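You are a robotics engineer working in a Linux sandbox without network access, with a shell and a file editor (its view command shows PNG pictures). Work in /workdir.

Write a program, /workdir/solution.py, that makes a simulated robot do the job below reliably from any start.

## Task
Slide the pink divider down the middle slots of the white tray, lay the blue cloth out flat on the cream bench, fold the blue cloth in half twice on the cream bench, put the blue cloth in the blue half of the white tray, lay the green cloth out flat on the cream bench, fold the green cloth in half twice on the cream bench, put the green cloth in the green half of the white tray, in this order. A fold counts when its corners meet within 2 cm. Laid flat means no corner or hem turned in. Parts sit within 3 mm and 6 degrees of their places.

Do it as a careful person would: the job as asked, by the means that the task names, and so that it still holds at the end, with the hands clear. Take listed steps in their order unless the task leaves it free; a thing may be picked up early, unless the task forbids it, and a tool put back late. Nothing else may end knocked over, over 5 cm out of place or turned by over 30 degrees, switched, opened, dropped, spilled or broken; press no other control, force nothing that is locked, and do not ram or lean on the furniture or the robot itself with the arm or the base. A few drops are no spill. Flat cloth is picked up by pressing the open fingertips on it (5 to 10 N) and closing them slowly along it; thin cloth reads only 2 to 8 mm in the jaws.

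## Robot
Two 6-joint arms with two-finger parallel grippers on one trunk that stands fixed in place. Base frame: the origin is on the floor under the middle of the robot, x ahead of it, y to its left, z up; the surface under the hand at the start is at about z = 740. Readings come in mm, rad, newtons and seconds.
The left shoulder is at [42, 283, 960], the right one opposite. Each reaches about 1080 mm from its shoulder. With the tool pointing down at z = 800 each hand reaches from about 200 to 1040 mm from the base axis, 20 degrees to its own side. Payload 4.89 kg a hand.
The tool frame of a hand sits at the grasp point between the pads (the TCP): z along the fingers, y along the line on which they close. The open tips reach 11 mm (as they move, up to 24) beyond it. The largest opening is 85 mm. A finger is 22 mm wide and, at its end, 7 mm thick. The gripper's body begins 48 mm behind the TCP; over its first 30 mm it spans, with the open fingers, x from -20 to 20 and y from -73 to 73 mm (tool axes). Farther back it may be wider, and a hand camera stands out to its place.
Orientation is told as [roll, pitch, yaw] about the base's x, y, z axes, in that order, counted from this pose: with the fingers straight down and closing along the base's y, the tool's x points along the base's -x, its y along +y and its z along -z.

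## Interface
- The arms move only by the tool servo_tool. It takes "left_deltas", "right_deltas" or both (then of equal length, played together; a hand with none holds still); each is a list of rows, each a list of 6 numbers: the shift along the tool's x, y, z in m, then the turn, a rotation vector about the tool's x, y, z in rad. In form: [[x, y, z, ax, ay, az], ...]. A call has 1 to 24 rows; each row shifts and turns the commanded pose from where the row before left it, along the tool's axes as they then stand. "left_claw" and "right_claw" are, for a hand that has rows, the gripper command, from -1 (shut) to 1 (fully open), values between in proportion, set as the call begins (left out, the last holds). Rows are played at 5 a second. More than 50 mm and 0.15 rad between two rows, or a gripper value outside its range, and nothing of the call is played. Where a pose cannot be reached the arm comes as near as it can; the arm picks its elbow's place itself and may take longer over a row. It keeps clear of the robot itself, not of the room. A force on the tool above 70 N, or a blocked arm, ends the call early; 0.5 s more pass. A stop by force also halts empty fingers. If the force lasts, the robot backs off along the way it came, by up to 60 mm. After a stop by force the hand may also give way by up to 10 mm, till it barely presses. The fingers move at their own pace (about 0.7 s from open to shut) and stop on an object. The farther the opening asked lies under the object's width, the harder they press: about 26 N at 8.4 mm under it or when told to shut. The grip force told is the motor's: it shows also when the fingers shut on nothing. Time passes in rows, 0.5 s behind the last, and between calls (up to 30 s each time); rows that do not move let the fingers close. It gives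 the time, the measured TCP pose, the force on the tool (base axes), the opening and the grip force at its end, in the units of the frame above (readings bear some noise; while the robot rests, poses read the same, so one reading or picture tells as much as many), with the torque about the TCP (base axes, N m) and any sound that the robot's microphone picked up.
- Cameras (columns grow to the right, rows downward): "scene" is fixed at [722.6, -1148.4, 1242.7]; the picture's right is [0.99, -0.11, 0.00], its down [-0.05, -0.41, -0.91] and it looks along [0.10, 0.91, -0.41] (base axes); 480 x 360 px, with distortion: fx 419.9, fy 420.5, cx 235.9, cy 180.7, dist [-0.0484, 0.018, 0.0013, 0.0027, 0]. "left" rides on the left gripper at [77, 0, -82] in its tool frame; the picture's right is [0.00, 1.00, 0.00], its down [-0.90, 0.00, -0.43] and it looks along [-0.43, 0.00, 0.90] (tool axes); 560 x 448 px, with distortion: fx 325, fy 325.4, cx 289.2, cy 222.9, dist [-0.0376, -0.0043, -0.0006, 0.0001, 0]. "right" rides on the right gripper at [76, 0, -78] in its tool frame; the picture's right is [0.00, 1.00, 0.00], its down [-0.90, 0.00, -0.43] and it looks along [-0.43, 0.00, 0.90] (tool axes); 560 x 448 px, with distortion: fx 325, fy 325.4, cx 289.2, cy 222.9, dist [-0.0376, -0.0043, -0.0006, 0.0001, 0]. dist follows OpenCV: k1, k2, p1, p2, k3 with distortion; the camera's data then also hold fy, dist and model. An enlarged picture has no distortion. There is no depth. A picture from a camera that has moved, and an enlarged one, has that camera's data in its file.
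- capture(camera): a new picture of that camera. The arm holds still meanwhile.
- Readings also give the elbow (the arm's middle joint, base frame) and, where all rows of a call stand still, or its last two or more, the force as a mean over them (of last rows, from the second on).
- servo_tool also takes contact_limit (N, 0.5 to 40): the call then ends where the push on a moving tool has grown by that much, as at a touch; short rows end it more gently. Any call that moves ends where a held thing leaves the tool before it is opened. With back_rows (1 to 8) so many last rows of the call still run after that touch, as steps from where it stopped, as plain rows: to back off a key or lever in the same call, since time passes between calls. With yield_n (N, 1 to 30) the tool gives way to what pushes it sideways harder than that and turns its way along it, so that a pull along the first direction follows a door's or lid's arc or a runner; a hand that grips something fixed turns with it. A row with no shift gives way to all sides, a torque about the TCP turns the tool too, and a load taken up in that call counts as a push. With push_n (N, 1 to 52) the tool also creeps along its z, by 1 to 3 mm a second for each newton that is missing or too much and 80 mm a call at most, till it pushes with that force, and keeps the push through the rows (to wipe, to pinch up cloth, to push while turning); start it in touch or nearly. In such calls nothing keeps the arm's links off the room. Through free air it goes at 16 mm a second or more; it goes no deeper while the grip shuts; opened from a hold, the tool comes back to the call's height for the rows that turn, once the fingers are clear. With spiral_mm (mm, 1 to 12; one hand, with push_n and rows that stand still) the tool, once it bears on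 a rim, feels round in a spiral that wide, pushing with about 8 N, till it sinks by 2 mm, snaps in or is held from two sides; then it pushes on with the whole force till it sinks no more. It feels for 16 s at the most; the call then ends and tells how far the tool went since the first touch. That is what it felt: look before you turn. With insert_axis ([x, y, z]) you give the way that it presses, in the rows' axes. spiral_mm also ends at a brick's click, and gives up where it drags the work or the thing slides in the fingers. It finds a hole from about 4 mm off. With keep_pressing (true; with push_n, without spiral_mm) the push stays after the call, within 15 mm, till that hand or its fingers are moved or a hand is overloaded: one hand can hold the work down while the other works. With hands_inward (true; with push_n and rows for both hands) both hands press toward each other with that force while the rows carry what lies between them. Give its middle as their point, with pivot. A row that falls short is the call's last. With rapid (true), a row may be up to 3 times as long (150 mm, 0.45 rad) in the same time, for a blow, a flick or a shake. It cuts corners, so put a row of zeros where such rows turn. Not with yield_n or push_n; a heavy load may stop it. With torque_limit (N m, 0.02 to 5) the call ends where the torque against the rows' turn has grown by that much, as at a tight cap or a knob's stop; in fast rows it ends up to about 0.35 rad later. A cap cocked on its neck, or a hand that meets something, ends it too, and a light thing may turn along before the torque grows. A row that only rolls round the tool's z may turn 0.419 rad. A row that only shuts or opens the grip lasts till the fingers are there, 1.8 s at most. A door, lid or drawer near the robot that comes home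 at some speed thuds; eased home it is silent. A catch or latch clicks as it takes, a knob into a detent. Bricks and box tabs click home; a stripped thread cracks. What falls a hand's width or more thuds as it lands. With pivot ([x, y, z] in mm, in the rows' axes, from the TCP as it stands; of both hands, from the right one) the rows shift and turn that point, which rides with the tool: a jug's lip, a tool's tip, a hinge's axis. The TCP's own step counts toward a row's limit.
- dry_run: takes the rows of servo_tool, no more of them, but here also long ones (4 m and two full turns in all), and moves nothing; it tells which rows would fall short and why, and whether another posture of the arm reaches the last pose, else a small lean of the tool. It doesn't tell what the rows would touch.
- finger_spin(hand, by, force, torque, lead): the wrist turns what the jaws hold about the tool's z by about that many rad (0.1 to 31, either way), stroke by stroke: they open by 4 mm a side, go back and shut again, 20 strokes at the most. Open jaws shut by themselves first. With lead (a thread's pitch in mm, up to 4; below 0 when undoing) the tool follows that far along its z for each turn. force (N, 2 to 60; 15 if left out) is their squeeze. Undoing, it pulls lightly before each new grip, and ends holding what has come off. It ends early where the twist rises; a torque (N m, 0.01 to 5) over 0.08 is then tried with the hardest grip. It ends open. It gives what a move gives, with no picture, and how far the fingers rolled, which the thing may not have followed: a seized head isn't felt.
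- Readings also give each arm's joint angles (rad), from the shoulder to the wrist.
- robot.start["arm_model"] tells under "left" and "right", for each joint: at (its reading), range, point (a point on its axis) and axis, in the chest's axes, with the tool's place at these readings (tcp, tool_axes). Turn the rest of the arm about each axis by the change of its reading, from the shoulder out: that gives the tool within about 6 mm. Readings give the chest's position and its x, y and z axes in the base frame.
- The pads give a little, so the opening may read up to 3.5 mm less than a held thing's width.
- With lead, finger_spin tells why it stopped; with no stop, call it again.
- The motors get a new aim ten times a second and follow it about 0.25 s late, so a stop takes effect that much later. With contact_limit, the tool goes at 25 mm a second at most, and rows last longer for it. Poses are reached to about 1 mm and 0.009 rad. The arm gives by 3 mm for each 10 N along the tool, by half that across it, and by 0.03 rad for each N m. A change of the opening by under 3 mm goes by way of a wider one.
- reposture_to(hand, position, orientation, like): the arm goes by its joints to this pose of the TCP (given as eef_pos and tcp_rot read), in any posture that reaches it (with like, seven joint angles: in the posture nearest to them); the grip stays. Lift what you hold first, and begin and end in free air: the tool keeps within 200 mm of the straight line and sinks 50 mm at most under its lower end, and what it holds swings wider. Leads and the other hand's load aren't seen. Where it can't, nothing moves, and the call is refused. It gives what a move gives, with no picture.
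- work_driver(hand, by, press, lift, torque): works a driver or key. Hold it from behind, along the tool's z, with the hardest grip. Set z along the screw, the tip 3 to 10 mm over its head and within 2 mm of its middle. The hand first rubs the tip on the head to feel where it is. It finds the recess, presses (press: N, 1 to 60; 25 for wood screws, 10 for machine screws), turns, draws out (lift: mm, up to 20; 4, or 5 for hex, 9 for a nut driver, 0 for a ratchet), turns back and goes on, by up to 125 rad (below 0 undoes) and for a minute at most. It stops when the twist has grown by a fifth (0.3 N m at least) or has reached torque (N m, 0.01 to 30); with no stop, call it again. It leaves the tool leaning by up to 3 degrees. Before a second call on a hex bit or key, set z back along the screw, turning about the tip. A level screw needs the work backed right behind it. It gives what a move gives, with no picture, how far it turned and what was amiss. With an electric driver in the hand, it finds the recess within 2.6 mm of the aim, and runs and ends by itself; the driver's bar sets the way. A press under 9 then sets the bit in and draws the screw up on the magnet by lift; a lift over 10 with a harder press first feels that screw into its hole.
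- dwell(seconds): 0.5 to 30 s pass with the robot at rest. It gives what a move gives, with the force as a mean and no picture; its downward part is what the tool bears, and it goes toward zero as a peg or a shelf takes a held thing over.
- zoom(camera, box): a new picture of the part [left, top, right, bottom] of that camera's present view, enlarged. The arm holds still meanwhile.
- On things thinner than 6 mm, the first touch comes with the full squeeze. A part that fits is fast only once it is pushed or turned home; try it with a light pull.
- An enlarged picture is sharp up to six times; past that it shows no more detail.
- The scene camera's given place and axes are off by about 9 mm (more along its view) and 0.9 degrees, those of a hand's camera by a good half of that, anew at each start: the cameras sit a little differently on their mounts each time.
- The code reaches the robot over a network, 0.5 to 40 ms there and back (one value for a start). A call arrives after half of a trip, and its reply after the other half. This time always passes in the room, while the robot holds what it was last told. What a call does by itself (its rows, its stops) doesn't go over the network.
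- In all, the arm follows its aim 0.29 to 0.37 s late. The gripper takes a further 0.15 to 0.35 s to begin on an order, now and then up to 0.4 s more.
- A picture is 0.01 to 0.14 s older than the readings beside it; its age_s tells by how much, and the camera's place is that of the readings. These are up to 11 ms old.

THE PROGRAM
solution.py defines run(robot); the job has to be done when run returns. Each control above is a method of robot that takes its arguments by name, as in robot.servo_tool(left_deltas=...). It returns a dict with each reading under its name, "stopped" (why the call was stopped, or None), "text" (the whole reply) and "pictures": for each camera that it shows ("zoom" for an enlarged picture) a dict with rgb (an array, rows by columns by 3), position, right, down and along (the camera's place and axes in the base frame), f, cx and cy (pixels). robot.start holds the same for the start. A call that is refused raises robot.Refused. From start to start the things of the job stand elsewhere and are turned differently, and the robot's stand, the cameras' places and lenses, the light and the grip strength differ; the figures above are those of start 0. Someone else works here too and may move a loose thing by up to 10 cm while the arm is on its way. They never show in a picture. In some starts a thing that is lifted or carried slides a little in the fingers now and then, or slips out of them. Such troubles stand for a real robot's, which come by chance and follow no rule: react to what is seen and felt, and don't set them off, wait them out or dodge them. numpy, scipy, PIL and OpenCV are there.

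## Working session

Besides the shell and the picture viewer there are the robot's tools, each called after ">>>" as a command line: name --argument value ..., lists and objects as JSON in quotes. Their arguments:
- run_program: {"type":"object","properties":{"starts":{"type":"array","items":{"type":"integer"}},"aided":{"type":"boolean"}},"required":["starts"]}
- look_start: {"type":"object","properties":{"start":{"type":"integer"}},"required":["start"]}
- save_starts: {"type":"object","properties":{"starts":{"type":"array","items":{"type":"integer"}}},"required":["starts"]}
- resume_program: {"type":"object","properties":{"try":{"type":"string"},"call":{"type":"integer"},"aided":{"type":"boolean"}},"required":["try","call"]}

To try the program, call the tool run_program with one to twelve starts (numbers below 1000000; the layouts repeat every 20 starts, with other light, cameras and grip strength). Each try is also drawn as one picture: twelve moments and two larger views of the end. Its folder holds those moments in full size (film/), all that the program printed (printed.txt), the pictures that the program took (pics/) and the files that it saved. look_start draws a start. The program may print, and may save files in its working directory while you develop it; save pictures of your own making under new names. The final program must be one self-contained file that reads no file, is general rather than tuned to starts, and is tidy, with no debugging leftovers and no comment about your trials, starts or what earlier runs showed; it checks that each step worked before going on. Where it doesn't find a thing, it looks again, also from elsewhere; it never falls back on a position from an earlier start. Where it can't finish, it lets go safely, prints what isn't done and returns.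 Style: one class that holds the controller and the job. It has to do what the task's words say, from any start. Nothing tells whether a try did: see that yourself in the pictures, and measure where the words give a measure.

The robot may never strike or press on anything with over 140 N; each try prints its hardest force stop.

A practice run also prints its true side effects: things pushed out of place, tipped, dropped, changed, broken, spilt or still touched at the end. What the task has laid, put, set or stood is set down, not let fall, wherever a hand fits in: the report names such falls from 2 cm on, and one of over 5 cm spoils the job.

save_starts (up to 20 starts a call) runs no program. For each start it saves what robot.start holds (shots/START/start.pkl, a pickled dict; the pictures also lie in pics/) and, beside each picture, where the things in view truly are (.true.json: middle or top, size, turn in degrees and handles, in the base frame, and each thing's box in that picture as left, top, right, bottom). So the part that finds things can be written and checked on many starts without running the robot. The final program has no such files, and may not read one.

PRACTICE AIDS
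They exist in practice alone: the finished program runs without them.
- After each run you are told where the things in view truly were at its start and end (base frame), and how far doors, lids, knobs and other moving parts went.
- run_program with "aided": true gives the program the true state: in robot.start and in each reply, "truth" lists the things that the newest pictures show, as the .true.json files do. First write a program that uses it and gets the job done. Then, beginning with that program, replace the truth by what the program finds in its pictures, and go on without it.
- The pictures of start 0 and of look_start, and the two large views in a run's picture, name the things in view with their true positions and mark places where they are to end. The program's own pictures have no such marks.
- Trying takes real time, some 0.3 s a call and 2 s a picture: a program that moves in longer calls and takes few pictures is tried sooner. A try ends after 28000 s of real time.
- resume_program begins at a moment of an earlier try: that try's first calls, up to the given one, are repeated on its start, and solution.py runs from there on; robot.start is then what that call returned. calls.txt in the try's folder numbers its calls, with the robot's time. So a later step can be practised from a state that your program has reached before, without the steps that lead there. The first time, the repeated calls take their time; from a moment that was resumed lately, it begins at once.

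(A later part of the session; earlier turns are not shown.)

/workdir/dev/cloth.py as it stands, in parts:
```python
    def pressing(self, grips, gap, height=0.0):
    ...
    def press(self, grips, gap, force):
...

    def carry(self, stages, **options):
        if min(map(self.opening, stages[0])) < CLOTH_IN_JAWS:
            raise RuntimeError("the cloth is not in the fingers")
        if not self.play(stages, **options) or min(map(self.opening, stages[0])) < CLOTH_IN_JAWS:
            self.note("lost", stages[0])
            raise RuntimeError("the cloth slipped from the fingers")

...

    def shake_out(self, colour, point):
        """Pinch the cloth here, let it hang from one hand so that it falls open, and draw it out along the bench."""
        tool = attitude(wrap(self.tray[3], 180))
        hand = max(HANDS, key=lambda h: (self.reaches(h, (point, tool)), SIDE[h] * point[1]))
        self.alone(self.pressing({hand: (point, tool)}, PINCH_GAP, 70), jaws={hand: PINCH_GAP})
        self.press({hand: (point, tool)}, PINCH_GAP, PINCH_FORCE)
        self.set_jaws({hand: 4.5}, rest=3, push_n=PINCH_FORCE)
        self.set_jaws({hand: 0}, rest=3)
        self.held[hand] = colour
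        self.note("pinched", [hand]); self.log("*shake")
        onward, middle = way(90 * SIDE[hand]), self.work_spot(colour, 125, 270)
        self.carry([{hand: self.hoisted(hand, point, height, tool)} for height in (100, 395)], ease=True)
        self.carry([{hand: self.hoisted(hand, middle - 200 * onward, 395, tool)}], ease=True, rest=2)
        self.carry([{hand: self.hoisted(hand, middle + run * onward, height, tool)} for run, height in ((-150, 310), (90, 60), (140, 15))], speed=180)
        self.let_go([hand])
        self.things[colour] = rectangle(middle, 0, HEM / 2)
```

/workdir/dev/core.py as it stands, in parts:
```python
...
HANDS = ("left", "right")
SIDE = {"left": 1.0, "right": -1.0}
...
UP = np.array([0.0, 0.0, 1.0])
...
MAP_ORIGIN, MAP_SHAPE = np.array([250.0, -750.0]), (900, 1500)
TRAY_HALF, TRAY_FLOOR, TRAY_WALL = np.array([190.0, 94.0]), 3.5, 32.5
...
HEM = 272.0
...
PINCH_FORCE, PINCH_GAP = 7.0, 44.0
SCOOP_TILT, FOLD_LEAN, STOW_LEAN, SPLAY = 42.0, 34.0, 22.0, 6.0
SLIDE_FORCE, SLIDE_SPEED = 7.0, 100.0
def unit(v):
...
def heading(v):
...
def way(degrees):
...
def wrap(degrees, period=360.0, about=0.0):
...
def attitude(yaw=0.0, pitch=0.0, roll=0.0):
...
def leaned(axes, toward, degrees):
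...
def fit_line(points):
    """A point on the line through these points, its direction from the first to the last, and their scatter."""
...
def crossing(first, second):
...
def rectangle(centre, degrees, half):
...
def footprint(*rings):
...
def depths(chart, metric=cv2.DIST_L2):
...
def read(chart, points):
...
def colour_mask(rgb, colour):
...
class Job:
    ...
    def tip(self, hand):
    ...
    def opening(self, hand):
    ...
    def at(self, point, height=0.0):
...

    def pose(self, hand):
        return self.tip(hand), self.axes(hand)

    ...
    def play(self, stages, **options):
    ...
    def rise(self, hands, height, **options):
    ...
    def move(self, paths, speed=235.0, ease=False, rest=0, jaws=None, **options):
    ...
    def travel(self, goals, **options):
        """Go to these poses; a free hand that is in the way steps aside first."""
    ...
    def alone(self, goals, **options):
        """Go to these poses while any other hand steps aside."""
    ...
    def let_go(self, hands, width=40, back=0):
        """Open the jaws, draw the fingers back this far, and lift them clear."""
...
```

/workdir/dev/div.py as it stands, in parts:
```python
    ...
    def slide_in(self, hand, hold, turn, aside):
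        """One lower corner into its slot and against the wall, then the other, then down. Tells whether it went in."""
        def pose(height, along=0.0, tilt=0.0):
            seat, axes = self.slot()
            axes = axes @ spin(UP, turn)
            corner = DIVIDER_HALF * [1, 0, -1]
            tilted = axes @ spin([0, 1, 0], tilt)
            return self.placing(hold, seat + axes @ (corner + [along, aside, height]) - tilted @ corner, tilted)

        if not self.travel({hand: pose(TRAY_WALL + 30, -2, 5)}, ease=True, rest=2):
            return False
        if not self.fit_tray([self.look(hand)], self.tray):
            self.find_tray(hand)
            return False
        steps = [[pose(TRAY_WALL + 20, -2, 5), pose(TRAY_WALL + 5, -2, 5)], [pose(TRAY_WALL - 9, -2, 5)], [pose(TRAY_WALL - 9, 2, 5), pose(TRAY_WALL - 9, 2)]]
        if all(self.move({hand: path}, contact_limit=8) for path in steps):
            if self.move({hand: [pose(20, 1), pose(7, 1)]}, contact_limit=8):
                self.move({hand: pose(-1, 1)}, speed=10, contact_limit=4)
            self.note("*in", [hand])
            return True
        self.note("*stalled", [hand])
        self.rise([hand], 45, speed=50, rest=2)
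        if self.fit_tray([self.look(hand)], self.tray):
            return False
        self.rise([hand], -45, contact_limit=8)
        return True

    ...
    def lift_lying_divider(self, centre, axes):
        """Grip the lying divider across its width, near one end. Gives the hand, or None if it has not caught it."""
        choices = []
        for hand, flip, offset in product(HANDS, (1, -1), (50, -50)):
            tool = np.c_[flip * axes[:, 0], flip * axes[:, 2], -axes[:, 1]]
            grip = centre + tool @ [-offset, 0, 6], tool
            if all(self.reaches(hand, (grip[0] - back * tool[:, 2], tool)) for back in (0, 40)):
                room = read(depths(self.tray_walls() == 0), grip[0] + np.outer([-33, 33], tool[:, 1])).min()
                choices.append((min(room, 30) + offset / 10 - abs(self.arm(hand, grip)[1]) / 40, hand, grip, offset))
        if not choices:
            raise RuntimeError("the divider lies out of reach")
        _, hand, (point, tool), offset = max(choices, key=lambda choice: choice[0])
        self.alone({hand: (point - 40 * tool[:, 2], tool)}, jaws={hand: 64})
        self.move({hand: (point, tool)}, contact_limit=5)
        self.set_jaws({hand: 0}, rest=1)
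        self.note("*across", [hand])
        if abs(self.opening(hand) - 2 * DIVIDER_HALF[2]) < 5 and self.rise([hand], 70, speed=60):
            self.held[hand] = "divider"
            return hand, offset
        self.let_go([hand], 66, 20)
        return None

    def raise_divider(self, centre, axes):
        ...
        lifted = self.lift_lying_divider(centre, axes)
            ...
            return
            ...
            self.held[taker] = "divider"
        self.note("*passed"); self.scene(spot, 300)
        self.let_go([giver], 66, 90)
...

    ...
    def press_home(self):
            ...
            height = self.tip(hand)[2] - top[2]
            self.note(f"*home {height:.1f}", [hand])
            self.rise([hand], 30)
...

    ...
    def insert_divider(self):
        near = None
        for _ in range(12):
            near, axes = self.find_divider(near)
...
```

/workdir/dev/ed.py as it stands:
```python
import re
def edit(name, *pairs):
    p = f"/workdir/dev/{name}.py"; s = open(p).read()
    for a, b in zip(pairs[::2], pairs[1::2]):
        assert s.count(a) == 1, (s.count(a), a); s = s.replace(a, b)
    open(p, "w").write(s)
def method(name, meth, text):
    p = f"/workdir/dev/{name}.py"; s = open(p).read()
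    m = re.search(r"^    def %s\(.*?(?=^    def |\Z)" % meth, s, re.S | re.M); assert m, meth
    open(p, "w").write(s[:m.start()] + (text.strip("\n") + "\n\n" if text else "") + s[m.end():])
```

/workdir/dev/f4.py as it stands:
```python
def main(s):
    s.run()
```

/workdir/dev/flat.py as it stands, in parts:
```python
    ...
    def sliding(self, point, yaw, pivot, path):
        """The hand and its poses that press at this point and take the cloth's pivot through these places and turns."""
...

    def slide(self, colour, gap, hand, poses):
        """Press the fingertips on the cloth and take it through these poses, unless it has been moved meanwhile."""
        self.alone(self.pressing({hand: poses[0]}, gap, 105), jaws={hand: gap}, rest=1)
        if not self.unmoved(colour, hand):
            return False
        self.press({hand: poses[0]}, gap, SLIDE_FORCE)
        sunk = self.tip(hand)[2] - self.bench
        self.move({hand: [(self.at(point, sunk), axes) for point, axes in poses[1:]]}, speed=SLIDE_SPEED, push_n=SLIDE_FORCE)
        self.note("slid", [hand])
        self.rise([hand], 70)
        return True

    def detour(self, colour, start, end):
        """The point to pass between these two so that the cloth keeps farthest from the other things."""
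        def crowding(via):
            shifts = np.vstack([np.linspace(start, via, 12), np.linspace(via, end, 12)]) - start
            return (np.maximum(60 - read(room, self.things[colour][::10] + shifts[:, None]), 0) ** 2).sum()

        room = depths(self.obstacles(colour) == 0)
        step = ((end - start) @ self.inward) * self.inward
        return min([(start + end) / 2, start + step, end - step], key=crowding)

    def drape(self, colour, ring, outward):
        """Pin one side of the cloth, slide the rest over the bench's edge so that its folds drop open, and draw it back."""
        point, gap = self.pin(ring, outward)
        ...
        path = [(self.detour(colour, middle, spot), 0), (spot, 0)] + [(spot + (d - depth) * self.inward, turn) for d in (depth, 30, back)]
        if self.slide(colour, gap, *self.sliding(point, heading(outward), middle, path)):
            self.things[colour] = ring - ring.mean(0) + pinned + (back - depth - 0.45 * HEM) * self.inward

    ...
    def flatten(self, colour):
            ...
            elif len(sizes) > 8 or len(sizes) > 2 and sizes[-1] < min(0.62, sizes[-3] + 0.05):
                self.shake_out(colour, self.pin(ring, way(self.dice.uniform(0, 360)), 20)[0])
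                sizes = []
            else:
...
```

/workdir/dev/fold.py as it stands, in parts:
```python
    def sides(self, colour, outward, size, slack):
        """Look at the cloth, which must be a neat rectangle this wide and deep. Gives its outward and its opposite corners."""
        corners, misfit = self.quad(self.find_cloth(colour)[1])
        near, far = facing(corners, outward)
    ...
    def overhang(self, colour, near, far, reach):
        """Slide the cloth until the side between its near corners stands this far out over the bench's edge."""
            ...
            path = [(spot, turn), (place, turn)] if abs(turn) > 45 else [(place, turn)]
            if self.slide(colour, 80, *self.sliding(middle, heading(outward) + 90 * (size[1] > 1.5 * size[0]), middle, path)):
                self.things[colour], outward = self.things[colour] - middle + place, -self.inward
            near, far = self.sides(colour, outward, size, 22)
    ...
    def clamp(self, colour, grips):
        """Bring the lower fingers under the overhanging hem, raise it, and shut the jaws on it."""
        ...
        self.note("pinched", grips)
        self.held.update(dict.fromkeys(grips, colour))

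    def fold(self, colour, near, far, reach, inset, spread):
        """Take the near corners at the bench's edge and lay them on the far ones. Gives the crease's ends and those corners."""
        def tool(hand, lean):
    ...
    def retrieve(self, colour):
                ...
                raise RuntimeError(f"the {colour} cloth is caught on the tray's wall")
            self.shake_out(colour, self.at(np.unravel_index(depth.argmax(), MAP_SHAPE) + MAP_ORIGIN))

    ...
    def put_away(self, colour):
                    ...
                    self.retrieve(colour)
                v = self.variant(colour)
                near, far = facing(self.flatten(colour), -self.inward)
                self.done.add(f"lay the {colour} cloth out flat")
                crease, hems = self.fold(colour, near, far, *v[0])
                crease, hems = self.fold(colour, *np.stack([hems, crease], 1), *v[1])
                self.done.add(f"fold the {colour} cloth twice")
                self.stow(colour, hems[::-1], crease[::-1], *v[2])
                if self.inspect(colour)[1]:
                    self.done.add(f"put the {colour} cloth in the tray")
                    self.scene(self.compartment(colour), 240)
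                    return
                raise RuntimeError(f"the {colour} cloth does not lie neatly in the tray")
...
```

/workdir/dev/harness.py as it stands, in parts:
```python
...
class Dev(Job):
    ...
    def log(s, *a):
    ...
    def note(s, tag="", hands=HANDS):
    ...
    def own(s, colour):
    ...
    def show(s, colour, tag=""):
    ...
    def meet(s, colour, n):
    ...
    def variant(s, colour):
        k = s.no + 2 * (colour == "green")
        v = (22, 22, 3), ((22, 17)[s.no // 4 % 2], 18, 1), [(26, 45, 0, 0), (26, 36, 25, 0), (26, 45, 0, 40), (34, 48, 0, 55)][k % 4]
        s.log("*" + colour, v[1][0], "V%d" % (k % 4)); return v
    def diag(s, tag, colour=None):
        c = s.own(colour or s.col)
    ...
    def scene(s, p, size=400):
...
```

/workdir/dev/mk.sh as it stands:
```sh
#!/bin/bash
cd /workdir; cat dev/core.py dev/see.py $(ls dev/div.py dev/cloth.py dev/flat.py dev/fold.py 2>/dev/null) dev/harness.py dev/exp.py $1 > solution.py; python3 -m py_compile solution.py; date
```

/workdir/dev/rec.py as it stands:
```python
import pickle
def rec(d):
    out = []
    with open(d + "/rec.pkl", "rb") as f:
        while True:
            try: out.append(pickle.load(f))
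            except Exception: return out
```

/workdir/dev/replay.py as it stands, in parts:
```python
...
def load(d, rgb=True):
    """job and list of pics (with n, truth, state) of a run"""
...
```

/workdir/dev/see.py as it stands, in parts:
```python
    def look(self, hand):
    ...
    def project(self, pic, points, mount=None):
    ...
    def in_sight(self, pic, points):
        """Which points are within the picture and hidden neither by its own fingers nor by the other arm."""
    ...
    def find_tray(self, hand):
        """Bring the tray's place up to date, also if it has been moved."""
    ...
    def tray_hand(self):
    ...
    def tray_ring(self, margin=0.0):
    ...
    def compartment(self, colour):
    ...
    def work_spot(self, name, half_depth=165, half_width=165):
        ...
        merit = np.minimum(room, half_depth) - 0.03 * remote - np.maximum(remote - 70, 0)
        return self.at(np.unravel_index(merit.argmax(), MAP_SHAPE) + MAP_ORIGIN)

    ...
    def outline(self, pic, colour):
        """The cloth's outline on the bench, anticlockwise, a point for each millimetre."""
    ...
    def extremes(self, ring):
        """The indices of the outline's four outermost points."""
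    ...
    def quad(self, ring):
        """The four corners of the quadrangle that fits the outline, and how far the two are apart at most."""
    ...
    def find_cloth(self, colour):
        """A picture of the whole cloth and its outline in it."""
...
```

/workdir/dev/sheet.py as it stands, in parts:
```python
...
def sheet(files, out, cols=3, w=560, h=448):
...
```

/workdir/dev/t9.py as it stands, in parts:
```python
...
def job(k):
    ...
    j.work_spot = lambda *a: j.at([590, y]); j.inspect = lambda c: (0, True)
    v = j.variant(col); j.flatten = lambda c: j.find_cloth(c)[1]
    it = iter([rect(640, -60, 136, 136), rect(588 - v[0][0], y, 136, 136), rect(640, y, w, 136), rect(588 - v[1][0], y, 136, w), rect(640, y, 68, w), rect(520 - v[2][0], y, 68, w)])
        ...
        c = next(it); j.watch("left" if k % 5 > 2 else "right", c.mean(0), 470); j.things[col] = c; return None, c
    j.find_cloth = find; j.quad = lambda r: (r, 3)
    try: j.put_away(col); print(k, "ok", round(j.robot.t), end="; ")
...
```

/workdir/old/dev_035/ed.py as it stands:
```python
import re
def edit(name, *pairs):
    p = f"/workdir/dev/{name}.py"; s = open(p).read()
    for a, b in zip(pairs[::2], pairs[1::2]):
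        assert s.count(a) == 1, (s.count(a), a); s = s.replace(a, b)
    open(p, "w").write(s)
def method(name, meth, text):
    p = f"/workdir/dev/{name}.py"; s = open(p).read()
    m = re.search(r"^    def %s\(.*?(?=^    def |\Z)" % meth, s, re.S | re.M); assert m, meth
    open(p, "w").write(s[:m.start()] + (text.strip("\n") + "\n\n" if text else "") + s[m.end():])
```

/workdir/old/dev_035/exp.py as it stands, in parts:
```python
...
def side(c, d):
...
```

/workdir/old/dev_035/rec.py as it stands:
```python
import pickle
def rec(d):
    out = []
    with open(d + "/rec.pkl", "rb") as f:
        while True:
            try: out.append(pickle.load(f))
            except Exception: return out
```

View /workdir/view/s.png

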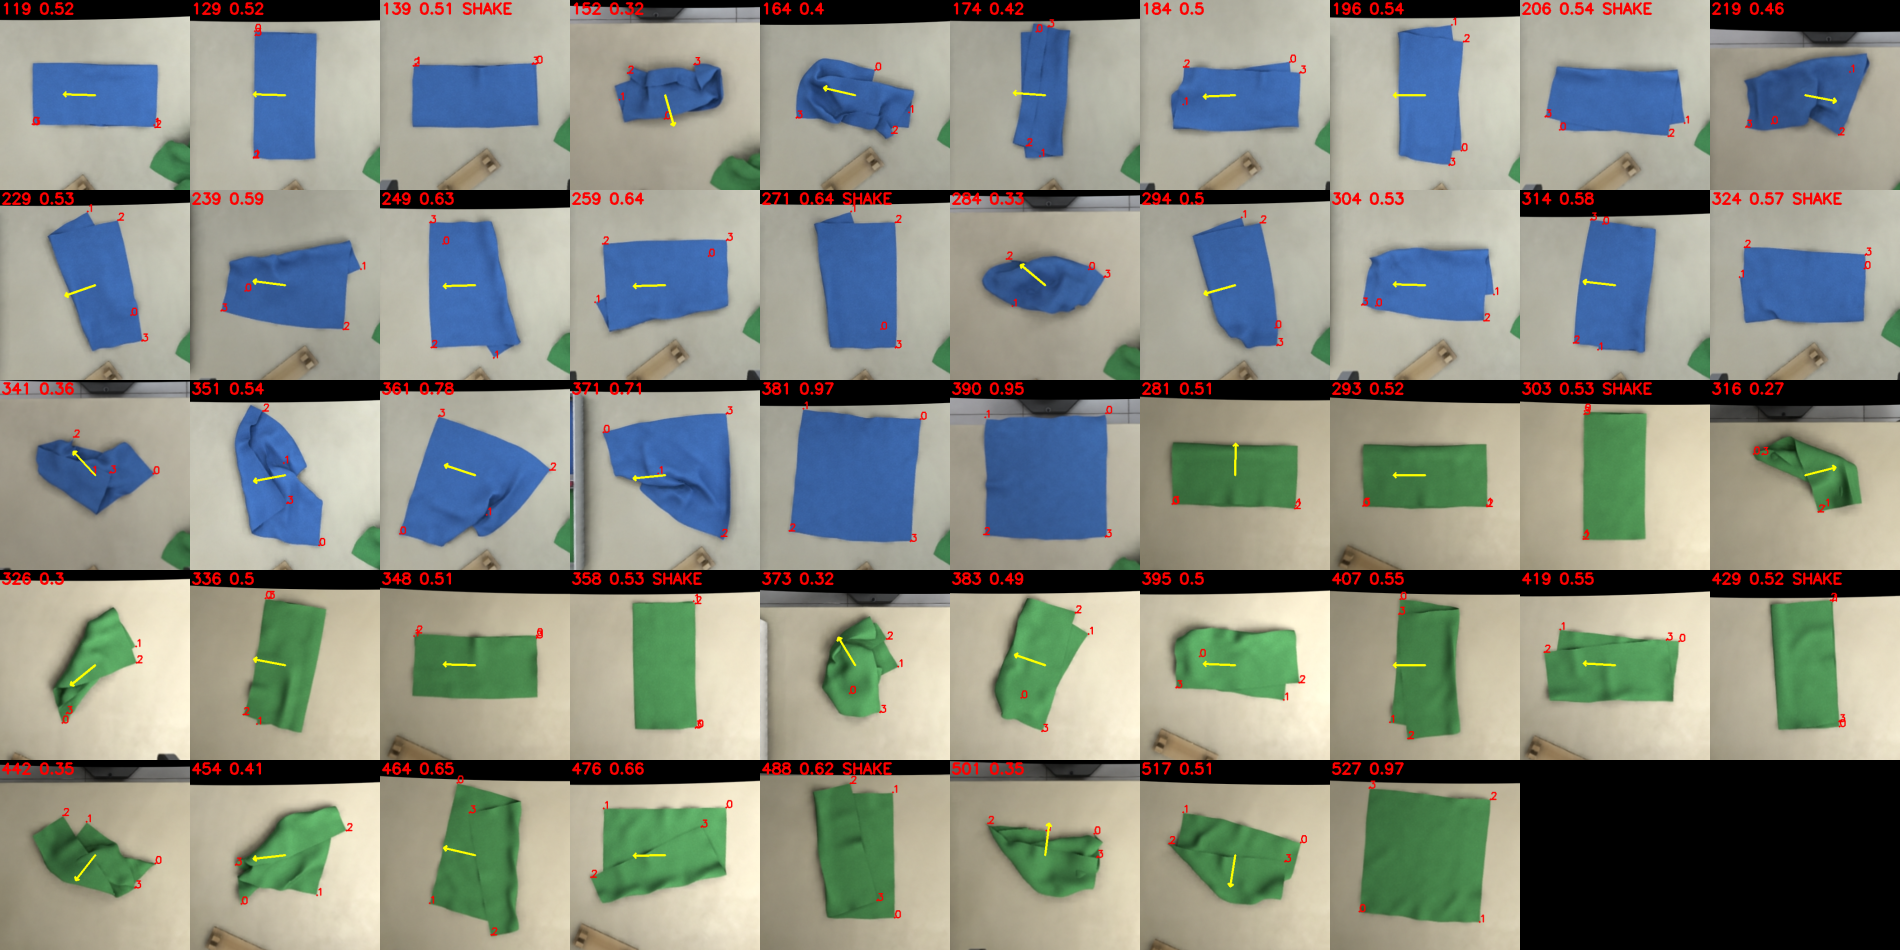

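```bash
cd /workdir && python3 dev/fstat.py 036 | tail -12 | cut -c1-200; sed -n '/\*m1/q;p' runs/036_start4/log.txt | tail -13 | cut -c1-170; grep -h "^\[.*divider \[\|in hand\|miss \|moved \[" runs/036_start123/log.txt | cut -c1-150
```

```text
_start6 [166  2 [[719.0, 66.0, 741.0], [706.0, 61.0, 767.0], [707.0, 63.0, 768.0], [717.0, 66.0, 741.0]] [[719.0, 66.0, 741.0], [713.0, 59.0, 758.0], [723.0, 64.0, 742.0], [717.0, 66.0, 741.0]] [133.6
_start7 [136  1 [ 6. -1.  0.] [-10.  -4.  11.] [132.8 134.4 272.6 276.1   0.7   3.5   0. ]
start12 [123  1 [8. 2. 0.] [-4. -6. 14.] [132.2 133.7 272.1 272.5   2.2   3.6   0. ]
start17 [241  1 [ 7. -1.  1.] [11. -4.  0.] [133.1 134.4 269.4 273.9   5.9   4.4   0. ]
start18 [105  1 [ 2. -3.  1.] [-12.  10.   0.] [130.7 134.6 273.5 273.8   3.3   8.8   0. ]
start18 [130  2 [[702.0, 61.0, 767.0], [702.0, 60.0, 765.0], [714.0, 58.0, 742.0], [704.0, 68.0, 742.0]] [[709.0, 65.0, 743.0], [709.0, 64.0, 742.0], [714.0, 58.0, 742.0], [703.0, 68.0, 742.0]] [132.8
tart123 [222  1 [12. -2.  0.] [-5. -3. 17.] [130.3 135.  267.4 275.    0.5   3.    0. ]
L [ 4.  -1.5  1. ] [3.3 2.7 0.9]
R [ 1. -2.  0.] [5.3 4.9 4.5]
2 [-0.2 -0.2  2.5] [3.3 2.2 1.6]
1 [130.3 133.3 266.4 272.5   0.1   2.3   0. ] [134.8 136.9 273.5 279.4   6.5   8.8   0. ]
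2 [124.6 132.6 133.4 137.1   0.6   2.1   0. ] [136.6 138.  139.8 141.5  11.9   6.4   0. ]
[122 188s w296] quad [269.8 263.8 264.  277.1] [385.1 374.6] 7.1 268
[124 192s w300] unmoved 1364 1.0
[128 198s w307] slid l:[569.1  -1.1 729.7] F[ 1.5 -1.6  8. ] w80.7 g3.5 
[131 201s w311]   TRUE look [[708, 132, 742], [439, 136, 736], [438, -140, 736], [707, -129, 742]] 0.97 751.0 [269.1 276.  269.3 261. ]
[131 201s w311] quad [273.2 263.3 276.4 258. ] [379.9 376.9] 7.3 0
[131 201s w311] *out [-3. -4.] 1
[133 205s w315] unmoved 1495 1.0
[139 214s w327] pinched l:[460.3 112.8 751.1] F[-0.6  0.4 -0.1] w1.4 g44.0 r:[ 462.3 -115.6  751.4] F[ 0.  -1.2  0.3] w1.5 g43.4 
[140 216s w334] *in [ 2 20 17] [ 2 22 19]
[141 219s w342] laid l:[700.1 109.2 752.8] F[ 0.6 -0.8 -0.3] w1.4 g43.3 r:[ 676.9 -115.   752.9] F[ 0.3 -0.6 -0.1] w1.5 g43.6 
[141 219s w342]   TRUE  [[713, 135, 742], [709, 130, 766], [688, -137, 769], [711, -129, 742]] 0.5 769.0 [ 24.8 267.8  36.4 264. ]
[147 227s w352]   TRUE look [[713, 135, 742], [717, 130, 745], [700, -143, 741], [710, -129, 742]] 0.51 756.0 [  7.1 273.6  17.2 264. ]
[147 227s w352] quad [275.3 269.8 134.1 131.7] [302.1 304.2] 5.6 0
[28 49s w92] divider [910.5 -86.3 767.9] 98.40564991228248 [ 0.1 -0.1 57.3] 0.23242576191191233 0.2320085247293069
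[28 49s w92] miss [ 298.6 -233.5   -0.4]
[30 52s w98] moved [-0.8  1.3 -0. ] 0.2966933923929105
[44 75s w122] divider [ 732.5 -134.   763.9] 65.983719693774 [-0.2 -0.5 57.3] 0.28003962260967796 0.2910919550652076
[44 75s w122] miss [251.7 -55.2  -4.4]
[46 78s w125] moved [-0.9  0.7 -0. ] 0.29171080193957266
[52 90s w139] in hand [ 0.8  0.  -0.8] [-0.   0.1  0. ] 0.3383234645271025
[63 107s w156] divider [ 676.3 -370.3  784.9] 86.94560536915465 [11.5 -0.1 56.1] 0.22646326981791987 0.2298722210844275
[63 107s w156] miss [10.4  1.9 16. ]
[65 111s w159] moved [-1.1  0.6  0.1] 0.29707990085624436
[79 133s w178] divider [ 667.8 -340.9  770. ] 65.94349585418988 [12.9 55.6 -5.4] 3.072378108404319 0.25862719859703276
[79 133s w178] miss [ 35.  -12.7 -25.7]
[93 155s w196] divider [ 661.  -359.5  766.9] 63.378570110862086 [11.1 56.  -5.3] 3.1875651658596773 0.3088317661645945
[93 155s w196] miss [ 15.4  -5.4 -28.8]
[107 179s w216] divider [ 603.5 -335.5  769.7] 66.05930811654555 [12.8 55.6 -5.4] 3.064089502444876 0.2673897781232455
[107 179s w216] miss [ 40.6  51.6 -26. ]
[129 222s w258] divider [590.1 -39.2 764.1] 0.06924075028293283 [-0.5 -0.2 57.3] 0.3500943978383293 0.3501649760438994
[129 222s w258] miss [346.7  86.9  -4.3]
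[131 226s w262] moved [-0.   0.2 -0. ] 0.3040527254484293
[137 237s w272] in hand [-0.1  0.  -0.9] [-0.  -0.3  0. ] 0.3120893379433558
[154 262s w296] divider [ 679.9 -384.2  767.8] 90.32210530769548 [-0.2 -4.7 57.1] 0.3257648715177748 0.3350420722377123
[154 262s w296] miss [ 0.7  0.2 -0.7]
```

```bash
cd /workdir && python3 dev/calls.py 036_start123 31 37 80 | cut -c1-230; python3 dev/calls.py 036_start123 53 56 80 | cut -c1-230; python3 - <<'E'
import sys,re; sys.path.insert(0,'/workdir/dev')
from replay import *
from multiprocessing import Pool
def one(d):
    out=[]; j,pics=load(d); P={p["n"]:p for p in pics}; col="blue"
    for l in open(d+"/log.txt"):
        if "*green" in l: col="green"
        m=re.match(r"\[(\d+) .*TRUE look (\[\[.*\]\]) (\S+)",l)
        if m and float(m.group(3))>0.92 and int(m.group(1)) in P:
            c=np.array(eval(m.group(2)),float)+0.0; ring=j.outline(P[int(m.group(1))],col); q,mis=j.quad(ring)
            if mis>11: continue
            est=[q]+[np.array([S.crossing(*[S.fit_line(ring.take(i+s*np.arange(a,b),0,mode="wrap")) for s in (1,-1)]) for i in j.extremes(ring)]) for a,b in ((8,50),(15,70),(18,110))]
            for t in c[c[:,0]>480]: out.append([np.linalg.norm(e[:,:2]-t[:2],axis=1).min() for e in est])
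    return out
with Pool(6) as p: E=np.array(sum(p.map(one,glob.glob("/workdir/runs/03[56]_*")),[]))
print(len(E)); print(np.percentile(E,[50,90,99,100],axis=0))
E
```

```text
31 55.0 {'right_deltas': 1, 'contact_limit': 8} r [911.7 -92.4 793.4] rot[  0.1 -15.2  98.5] F[-0.5  0.9  0.7] w50.0 
32 57.0 {'right_deltas': 1, 'right_claw': -1.0} r [911.7 -92.4 793.5] rot[  0.1 -15.2  98.5] F[-0.2  0.3  0. ] w8.1 
33 58.3 {'right_deltas': 3} r [911.2 -93.2 838.8] rot[  0.1 -15.2  98.5] F[-0.1  0.3 -1.5] w8.1 
34 61.2 {'right_deltas': 10} r [ 598.8 -172.4  893.2] rot[ -0.3 -15.9  43. ] F[ 1.2 -0.4 -0.4] w0.2 stopped in row 10 (right hand): the held thing left the tool; the commanded pose
35 62.7 {'right_deltas': 1, 'right_claw': -0.06} r [ 598.9 -172.2  893.4] rot[ -0.3 -15.9  43. ] F[-0.2  0.1 -0.5] w40.3 
36 64.0 {'right_deltas': 3} r [ 598.7 -172.4  938.8] rot[ -0.3 -15.9  43. ] F[-0.6  0.6 -0.2] w40.3 
37 66.6 {'left_deltas': 9, 'right_deltas': 9, 'right_claw': 1.0} l [400.  429.9 993.7] rot[-0.2 -0.3 -0.2] F[ 0.1  0.4 -1.2] w85.5 r [ 677.3 -323.2  948.2] rot[ 0. 10. 90.] F[0.  0.  0.2] w85.1 
53 93.0 {'right_deltas': 11} r [ 676.5 -382.3  864.7] rot[-0.2  4.5 89.8] F[0.5 1.  0.2] w0.0 stopped in row 11 (right hand): the held thing left the tool; the commanded pose
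54 94.5 {'right_deltas': 1, 'right_claw': -0.06} r [ 676.5 -382.3  864.7] rot[-0.2  4.5 89.8] F[ 0.7  0.8 -0.7] w40.2 
55 95.8 {'right_deltas': 3} r [ 676.2 -382.2  909.5] rot[-0.2  4.5 89.8] F[0.4 0.5 0.6] w40.2 
56 99.3 {'left_deltas': 14, 'right_deltas': 14, 'right_claw': 1.0} l [400.3 429.5 994. ] rot[ 0.   0.3 -0.1] F[0.8 0.1 0.2] w85.5 r [ 677.5 -324.1  947.7] rot[-0.2 10.  90. ] F[ 0.3 -0.3  0.1] w85.3 
339
[[ 4.   2.5  2.8  2.6]
 [ 7.   5.1  4.9  4.6]
 [ 9.9  6.7  6.3  6.1]
 [11.1  7.6  6.5  6.7]]
```

```bash
cd /workdir && python3 - <<'E'
import sys,re; sys.path.insert(0,'/workdir/dev')
from replay import *
from sheet import sheet
ims=[]
for d,k in (("18",0),("12",1)):
    d="/workdir/runs/036_start"+d; j,pics=load(d); P={p["n"]:p for p in pics}
    n=[int(re.match(r"\[(\d+)",l).group(1)) for l in open(d+"/log.txt") if "refit" in l][k]
    f=P[n]["file"]; i=int(f.split("/")[-1][:3]); ims+=[f, f"{d}/pics/{i-1:03d}_zoom.png"]
sheet(ims,"/workdir/view/s.png",4,440,352)
E
```

```text
(no output)
```

View /workdir/view/s.png

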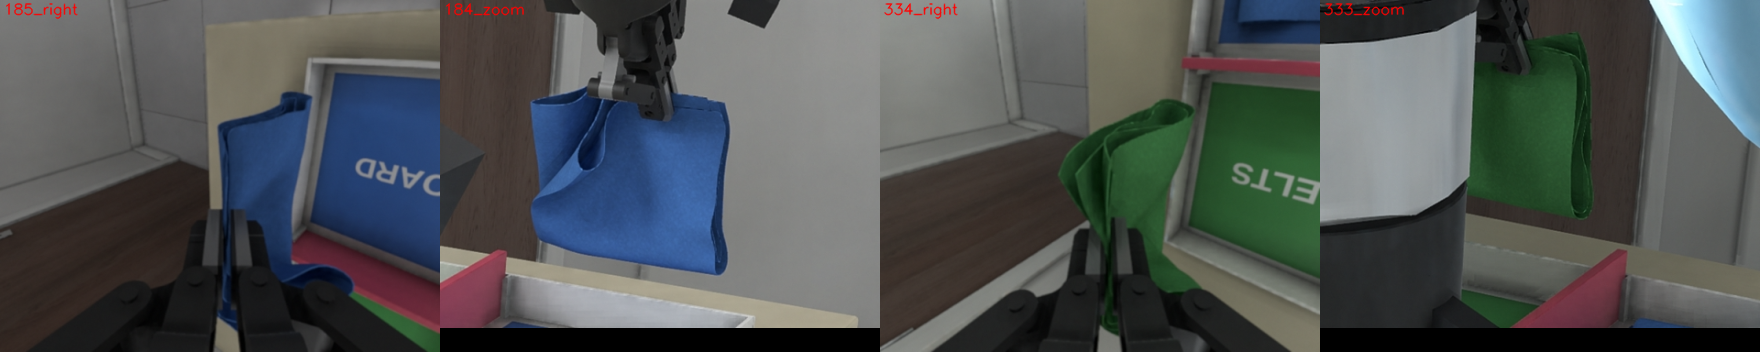

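```bash
cd /workdir && mkdir -p old && cp -r dev old/dev_036 && cd dev && python3 - <<'E'
from ed import *
method("see","quad",'''
    def quad(self, ring, share=7 / 8):
        """The corners of the quadrangle fitted to this share of the sides next to each, and its greatest distance from the outline."""
        marks = self.extremes(ring)
        spans = np.diff(np.r_[marks, marks[0] + len(ring)])
        if spans.min() < 40:
            return ring[marks], np.inf
        runs = [np.arange(int(share * span / 7), int(share * span)) for span in spans]
        corners = np.array([crossing(*(fit_line(ring.take(mark + run, 0, mode="wrap")) for run in (runs[k], -runs[k - 1])))
                            for k, mark in enumerate(marks)])
        rim = np.vstack([np.linspace(corners[k - 1], corners[k], 150) for k in range(4)])
        distances = np.linalg.norm(ring[:, None] - rim, axis=2)
        return corners, max(distances.min(0).max(), distances.min(1).max())
''')
method("see","unmoved",'''
    def coloured(self, hand, colour, ring):
        """The share of what the hand's camera sees within this outline that has this colour."""
        pic = self.look(hand)
        points = self.cells(depths(footprint(ring) & self.top) > 12)[::31]
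        u, v = self.project(pic, points[self.in_sight(pic, points)]).astype(int).T
        self.log("coloured", len(u), round(colour_mask(pic["rgb"], colour)[v, u].mean(), 3))
        return (colour_mask(pic["rgb"], colour)[v, u].sum() + 1) / (len(u) + 1)

    def unmoved(self, colour, hand):
        """Whether the cloth still lies where it was last seen. In doubt it is looked at from above, and the hands come back."""
        ring, poses = self.things[colour], {h: self.pose(h) for h in HANDS}
        if self.coloured(hand, colour, ring) > 0.95:
            return True
        return np.linalg.norm(self.find_cloth(colour)[1].mean(0) - ring.mean(0)) < 12 and self.travel(poses)
''')
edit("core",'''    def pose(self, hand):''','''    def cells(self, chart):
        """The points of the bench that this map marks."""
        return np.pad(np.argwhere(chart), ((0, 0), (0, 1))) + self.at(MAP_ORIGIN)

    def pose(self, hand):''',
'SCOOP_TILT, FOLD_LEAN, STOW_LEAN, SPLAY = 42.0, 34.0, 22.0, 6.0','SCOOP_TILT, FOLD_LEAN, CARRY_LEAN, STOW_LEAN, SPLAY = 42.0, 34.0, 40.0, 27.0, 6.0\nFOLD_OVERHANG, STOW_OVERHANG = 22.0, 25.0')
edit("cloth",'''    def carry(self''','''    def lay(self, stages, thickness, **options):
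        """Carry the cloth through these stages, draw the fingers off its hem, and pat the hem down."""
        self.carry(stages, **options)
        self.note("laid"); self.show(self.col)
        self.let_go(stages[-1], 20, 32)
        self.pre()
        self.play([self.pressing(stages[-1], 20, 45)])
        self.play([self.pressing(stages[-1], 20, thickness)], contact_limit=4)
        self.rise(stages[-1], 45, speed=100)

    def carry(self''',
'''    def shake_out(self, colour, point):
        """Pinch the cloth here, let it hang from one hand so that it falls open, and draw it out along the bench."""''',
'''    def shake_out(self, colour, point):
        """Pinch the cloth here, let it hang, and draw it out along the bench. Gives the way to the corner that hung lowest."""''',
'''        self.things[colour] = rectangle(middle, 0, HEM / 2)
''','''        self.things[colour] = rectangle(middle, 0, HEM / 2)
        return -onward

    def inside(self, ring, inset):
        """A map of where fingertips can press on the cloth, this far within its outline."""
        chart = (depths(footprint(ring) & self.top) > inset) & (depths(footprint(self.tray_ring()) == 0) > 50)
        if not chart.any():
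            raise RuntimeError("too little of the cloth lies free on the bench")
        return chart

    def unfold(self, colour):
        """Hang the cloth up by any end, and then by the corner that this brings out."""
        toward = way(self.dice.uniform(0, 360))
        for _ in range(2):
            points = self.cells(self.inside(self.find_cloth(colour)[1], 18))
            toward = self.shake_out(colour, points[np.argmax(points @ toward)])
''')
method("flat","pin",'''
    def pin(self, ring, outward):
        """The point and gap at which the fingertips press on the cloth as far as can be from its outward side."""
        chart = self.inside(ring, 12)
        points, across = self.cells(chart), np.cross(UP, outward)
        choices = []
        for gap in (0, 30, 60):
            on_cloth = read(chart, points + (gap / 2 + 3) * across + 0.5) & read(chart, points - (gap / 2 + 3) * across + 0.5)
            merit = 0.6 * gap - points @ outward - 0.006 * ((points - points.mean(0)) @ across) ** 2 - 1e3 * ~on_cloth
            choices.append((merit.max(), gap, merit.argmax()))
        _, gap, best = max(choices)
        return points[best], gap
''')
method("flat","slide",'''
    def slide(self, colour, gap, hand, poses):
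        """Press the fingertips on the cloth and take it through these poses, unless it has been moved meanwhile."""
        self.alone(self.pressing({hand: poses[0]}, gap, 105), jaws={hand: gap}, rest=1)
        if not self.unmoved(colour, hand):
            return False
        self.press({hand: poses[0]}, gap, SLIDE_FORCE)
        sunk = self.tip(hand)[2] - self.bench
        self.move({hand: [(self.at(point, sunk), axes) for point, axes in poses[1:]]}, speed=SLIDE_SPEED, push_n=SLIDE_FORCE)
        self.note("slid", [hand])
        return True

    def draw_in(self, hand, start, end):
        """Draw the hanging cloth onto the bench step by step. If it catches on the edge, let it out again."""
        for _ in range(80):
            force, here = np.array(self.state[hand + "_ft_force"]), self.at(self.tip(hand))
            left = np.linalg.norm(end - here)
            if left < 5:
                return
            caught = -force @ self.inward > 1.7 + 0.25 * force[2]
            self.log("*caught" if caught else "drag", round((here - self.edge) @ self.inward), force)
            step = start - here if caught else min(left, 24) * unit(end - here)
            self.move({hand: (self.tip(hand) + step, None)}, speed=65, push_n=SLIDE_FORCE)
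''')
edit("flat",'''        if self.slide(colour, gap, *self.sliding(point, heading(outward), middle, path)):
''','''        hand, poses = self.sliding(point, heading(outward), middle, path)
        if self.slide(colour, gap, hand, poses[:-1]):
            self.draw_in(hand, poses[-2][0], poses[-1][0])
''',
'''                self.shake_out(colour, self.pin(ring, way(self.dice.uniform(0, 360)), 20)[0])
''','''                self.unfold(colour)
''')
edit("fold","self.quad(self.find_cloth(colour)[1])","self.quad(self.find_cloth(colour)[1], 0.42)",
'''        self.held.update(dict.fromkeys(grips, colour))
''','''        self.held.update(dict.fromkeys(grips, colour))
        if max(map(self.opening, grips)) > 8:
            raise RuntimeError(f"the {colour} cloth is bunched in the fingers")
''',
'''                v = self.variant(colour)
''','''                self.variant(colour)
''',
"near, far, *v[0])","near, far, HEM)","1), *v[1])","1), HEM / 2)","crease[::-1], *v[2])","crease[::-1])",
"self.at(np.unravel_index(depth.argmax(), MAP_SHAPE) + MAP_ORIGIN)","self.cells(depth == depth.max())[0]")
edit("see","self.at(np.unravel_index(merit.argmax(), MAP_SHAPE) + MAP_ORIGIN)","self.cells(merit == merit.max())[0]")
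method("fold","fold",'''
    def fold(self, colour, near, far, width):
        """Take the near corners at the bench's edge and lay them on the far ones. Gives the crease's ends and those corners."""
        def tool(hand, lean):
            return leaned(leaned(attitude(heading(-SIDE[hand] * line)), SIDE[hand] * line, SPLAY), self.inward, lean)

        def stage(part, height, lean):
            return {hand: (self.at(point, height), tool(hand, lean)) for hand, point in zip(HANDS, starts + part * (ends - starts))}

        line = np.cross(UP, self.inward)
        near, far = self.overhang(colour, near, far, FOLD_OVERHANG)
        rims = np.array([crossing((b, a - b), (self.edge, line)) for a, b in zip(near, far)])
        together = np.outer([1, -1], unit(far[1] - far[0]))
        inset = min(20, *(np.linalg.norm(left - right) / 2 - 48 for left, right in (rims, far)))
        starts = rims + inset * together
        ends = far + (inset - 1.5) * together + [(HEM - 1 - np.linalg.norm(a - b)) * unit(a - b) for a, b in zip(rims, far)]
        self.clamp(colour, stage(0, 0, -SCOOP_TILT))
        self.carry([stage(0.2, 62, -25), stage(0.42, 108, -5), stage(0.55, 110, 5)], speed=100)
        self.lay([stage(0.8, 56, 30), stage(0.96, 20, FOLD_LEAN), stage(1, 14, FOLD_LEAN)], 2.2 * HEM / width, speed=100)
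        try: return self.sides(colour, -self.inward, (width, HEM / 2 - 1), 12)
        finally: self.meet(colour, 1 if width > 200 else 2)
''')
method("fold","stow",'''
    def stow(self, colour, near, far):
        """Take the folded cloth by its open end, close to its four corners, and lay it in its half of the tray."""
        def lifted(run, height, tilt):
            return {hand: (self.at(point + run * self.inward, height), leaned(attitude(heading(line)), self.inward, -tilt))}

        def stage(short, height, lean):
            return {hand: (end - short * onward + height * UP, leaned(attitude(heading(onward) - 90), onward, lean))}

        hand, line = self.tray_hand(), np.cross(UP, self.inward)
        near, far = self.overhang(colour, near, far, STOW_OVERHANG)
        self.find_tray(hand)
        left, right = (crossing((b, a - b), (self.edge, line)) for a, b in zip(near, far))
        point, onward = right + 45 * line, way(wrap(self.tray[3] + 90, 180, 90))
        aside = ((point - (left + right) / 2) @ line) * np.cross(onward, UP)
        end = self.compartment(colour) + aside + (HEM / 4 - 2 - STOW_OVERHANG) * onward
        self.clamp(colour, lifted(0, 0, SCOOP_TILT))
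        self.carry([lifted(10, 70, CARRY_LEAN), lifted(70, 170, CARRY_LEAN)], speed=100)
        self.carry([stage(95, 175, CARRY_LEAN)], speed=130, ease=True, rest=2)
        if self.coloured(hand, colour, rectangle(self.compartment(colour), self.tray[3], 80)) < 0.8:
            raise RuntimeError("the tray has been moved")
        descent = (95, 130, CARRY_LEAN), (85, 108, CARRY_LEAN), (46, 55, CARRY_LEAN), (11, 22, STOW_LEAN), (0, 15, STOW_LEAN)
        self.lay([stage(*step) for step in descent], TRAY_FLOOR + 4.4, speed=80)
        del self.things[colour]
''')
edit("div","for _ in range(12):","for _ in range(30):")
edit("harness",'''        k = s.no + 2 * (colour == "green")
        v = (22, 22, 3), ((22, 17)[s.no // 4 % 2], 18, 1), [(26, 45, 0, 0), (26, 36, 25, 0), (26, 45, 0, 40), (34, 48, 0, 55)][k % 4]
        s.log("*" + colour, v[1][0], "V%d" % (k % 4)); return v
''','''        s.col = colour; s.log("*" + colour)
    def pre(s):
        c = s.own(s.col)
        if c is not None: s.log("*z%d" % (c[:, 2].max() - 740)); s.show(s.col, "pre")
''')
edit("div",'self.note("*in", [hand])','self.note("in", [hand])','self.note(f"*home {height:.1f}", [hand])','self.log(f"*home {height:.1f}")','self.note("*across", [hand])','self.log("*across", self.opening(hand))','self.note("*passed"); self.scene(spot, 300)','self.log("*passed", self.opening(taker))')
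edit("fold",'''                    self.scene(self.compartment(colour), 240)
''','')
s=open("t9.py").read().replace("v = j.variant(col); ","v = [[22],[22],[25]]; j.coloured = lambda *a: 1; ").replace("lambda r: (r, 3)","lambda r, s: (r, 3)"); open("t9.py","w").write(s)
E
cd ..; dev/mk.sh dev/f4.py; python3 dev/t9.py 2>&1 | sed 's/[0-9]* ok [0-9]*; /./g' | cut -c1-300 | head -20
```

```text
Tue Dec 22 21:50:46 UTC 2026
...................................................
```

```bash
cd /workdir/dev && python3 - <<'E'
from ed import *
edit("flat",'''            self.draw_in(hand, poses[-2][0], poses[-1][0])
''','''            self.draw_in(hand, poses[-2][0], poses[-1][0])
            self.rise([hand], 70)
''')
edit("fold",'''            if self.slide(colour, 80, *self.sliding(middle, heading(outward) + 90 * (size[1] > 1.5 * size[0]), middle, path)):
''','''            hand, poses = self.sliding(middle, heading(outward) + 90 * (size[1] > 1.5 * size[0]), middle, path)
            if self.slide(colour, 80, hand, poses):
                self.rise([hand], 70)
''')
E
cd ..; dev/mk.sh dev/f4.py; python3 - <<'E'
import sys,re,time,os; sys.path.insert(0,'/workdir/dev')
from t9 import *
j0,pics=load("/workdir/runs/036_start119"); P={p["n"]:p for p in pics}
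ring=j0.outline(P[179],"green")
j=job(0); j.things["green"]=ring; t=time.time(); print(j.pin(ring,S.way(57)),time.time()-t); j.drape("green",ring,S.way(57)); print(j.robot.t,j.robot.n,j.tip("left"))
j.find_cloth=lambda c:(None,ring); j.robot.thick=2; j.unfold("green"); print(j.robot.t)
j0.top=j.top; j0.look=lambda h:P[181]; j0.log=print; print(j0.coloured("left","green",ring))
for d,k,c in (("18",0,"blue"),("12",1,"green")):
    d="/workdir/runs/036_start"+d; j0,pics=load(d); P={p["n"]:p for p in pics}
    n=[int(re.match(r"\[(\d+)",l).group(1)) for l in open(d+"/log.txt") if "refit" in l][k]
    j0.top=j.top; j0.look=lambda h:P[n]; j0.log=lambda *a:0
    print([round(j0.coloured("right",c,S.rectangle(j0.compartment(c)+o,j0.tray[3],80)),2) for o in ([0,0,0],[30,0,0],[-30,0,0],[0,30,0],[0,-30,0],[0,60,0])])
E
```

```text
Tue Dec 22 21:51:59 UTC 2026
(array([779. , 153. , 740.3]), 30) 0.016919374465942383
27.899999999999984 19 [762.   20.  811.7]
62.699999999999996
coloured 374 1.0
1.0
[np.float64(0.92), np.float64(0.87), np.float64(0.8), np.float64(0.86), np.float64(0.74), np.float64(0.83)]
[np.float64(0.94), np.float64(0.91), np.float64(0.81), np.float64(0.9), np.float64(0.78), np.float64(0.92)]
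```

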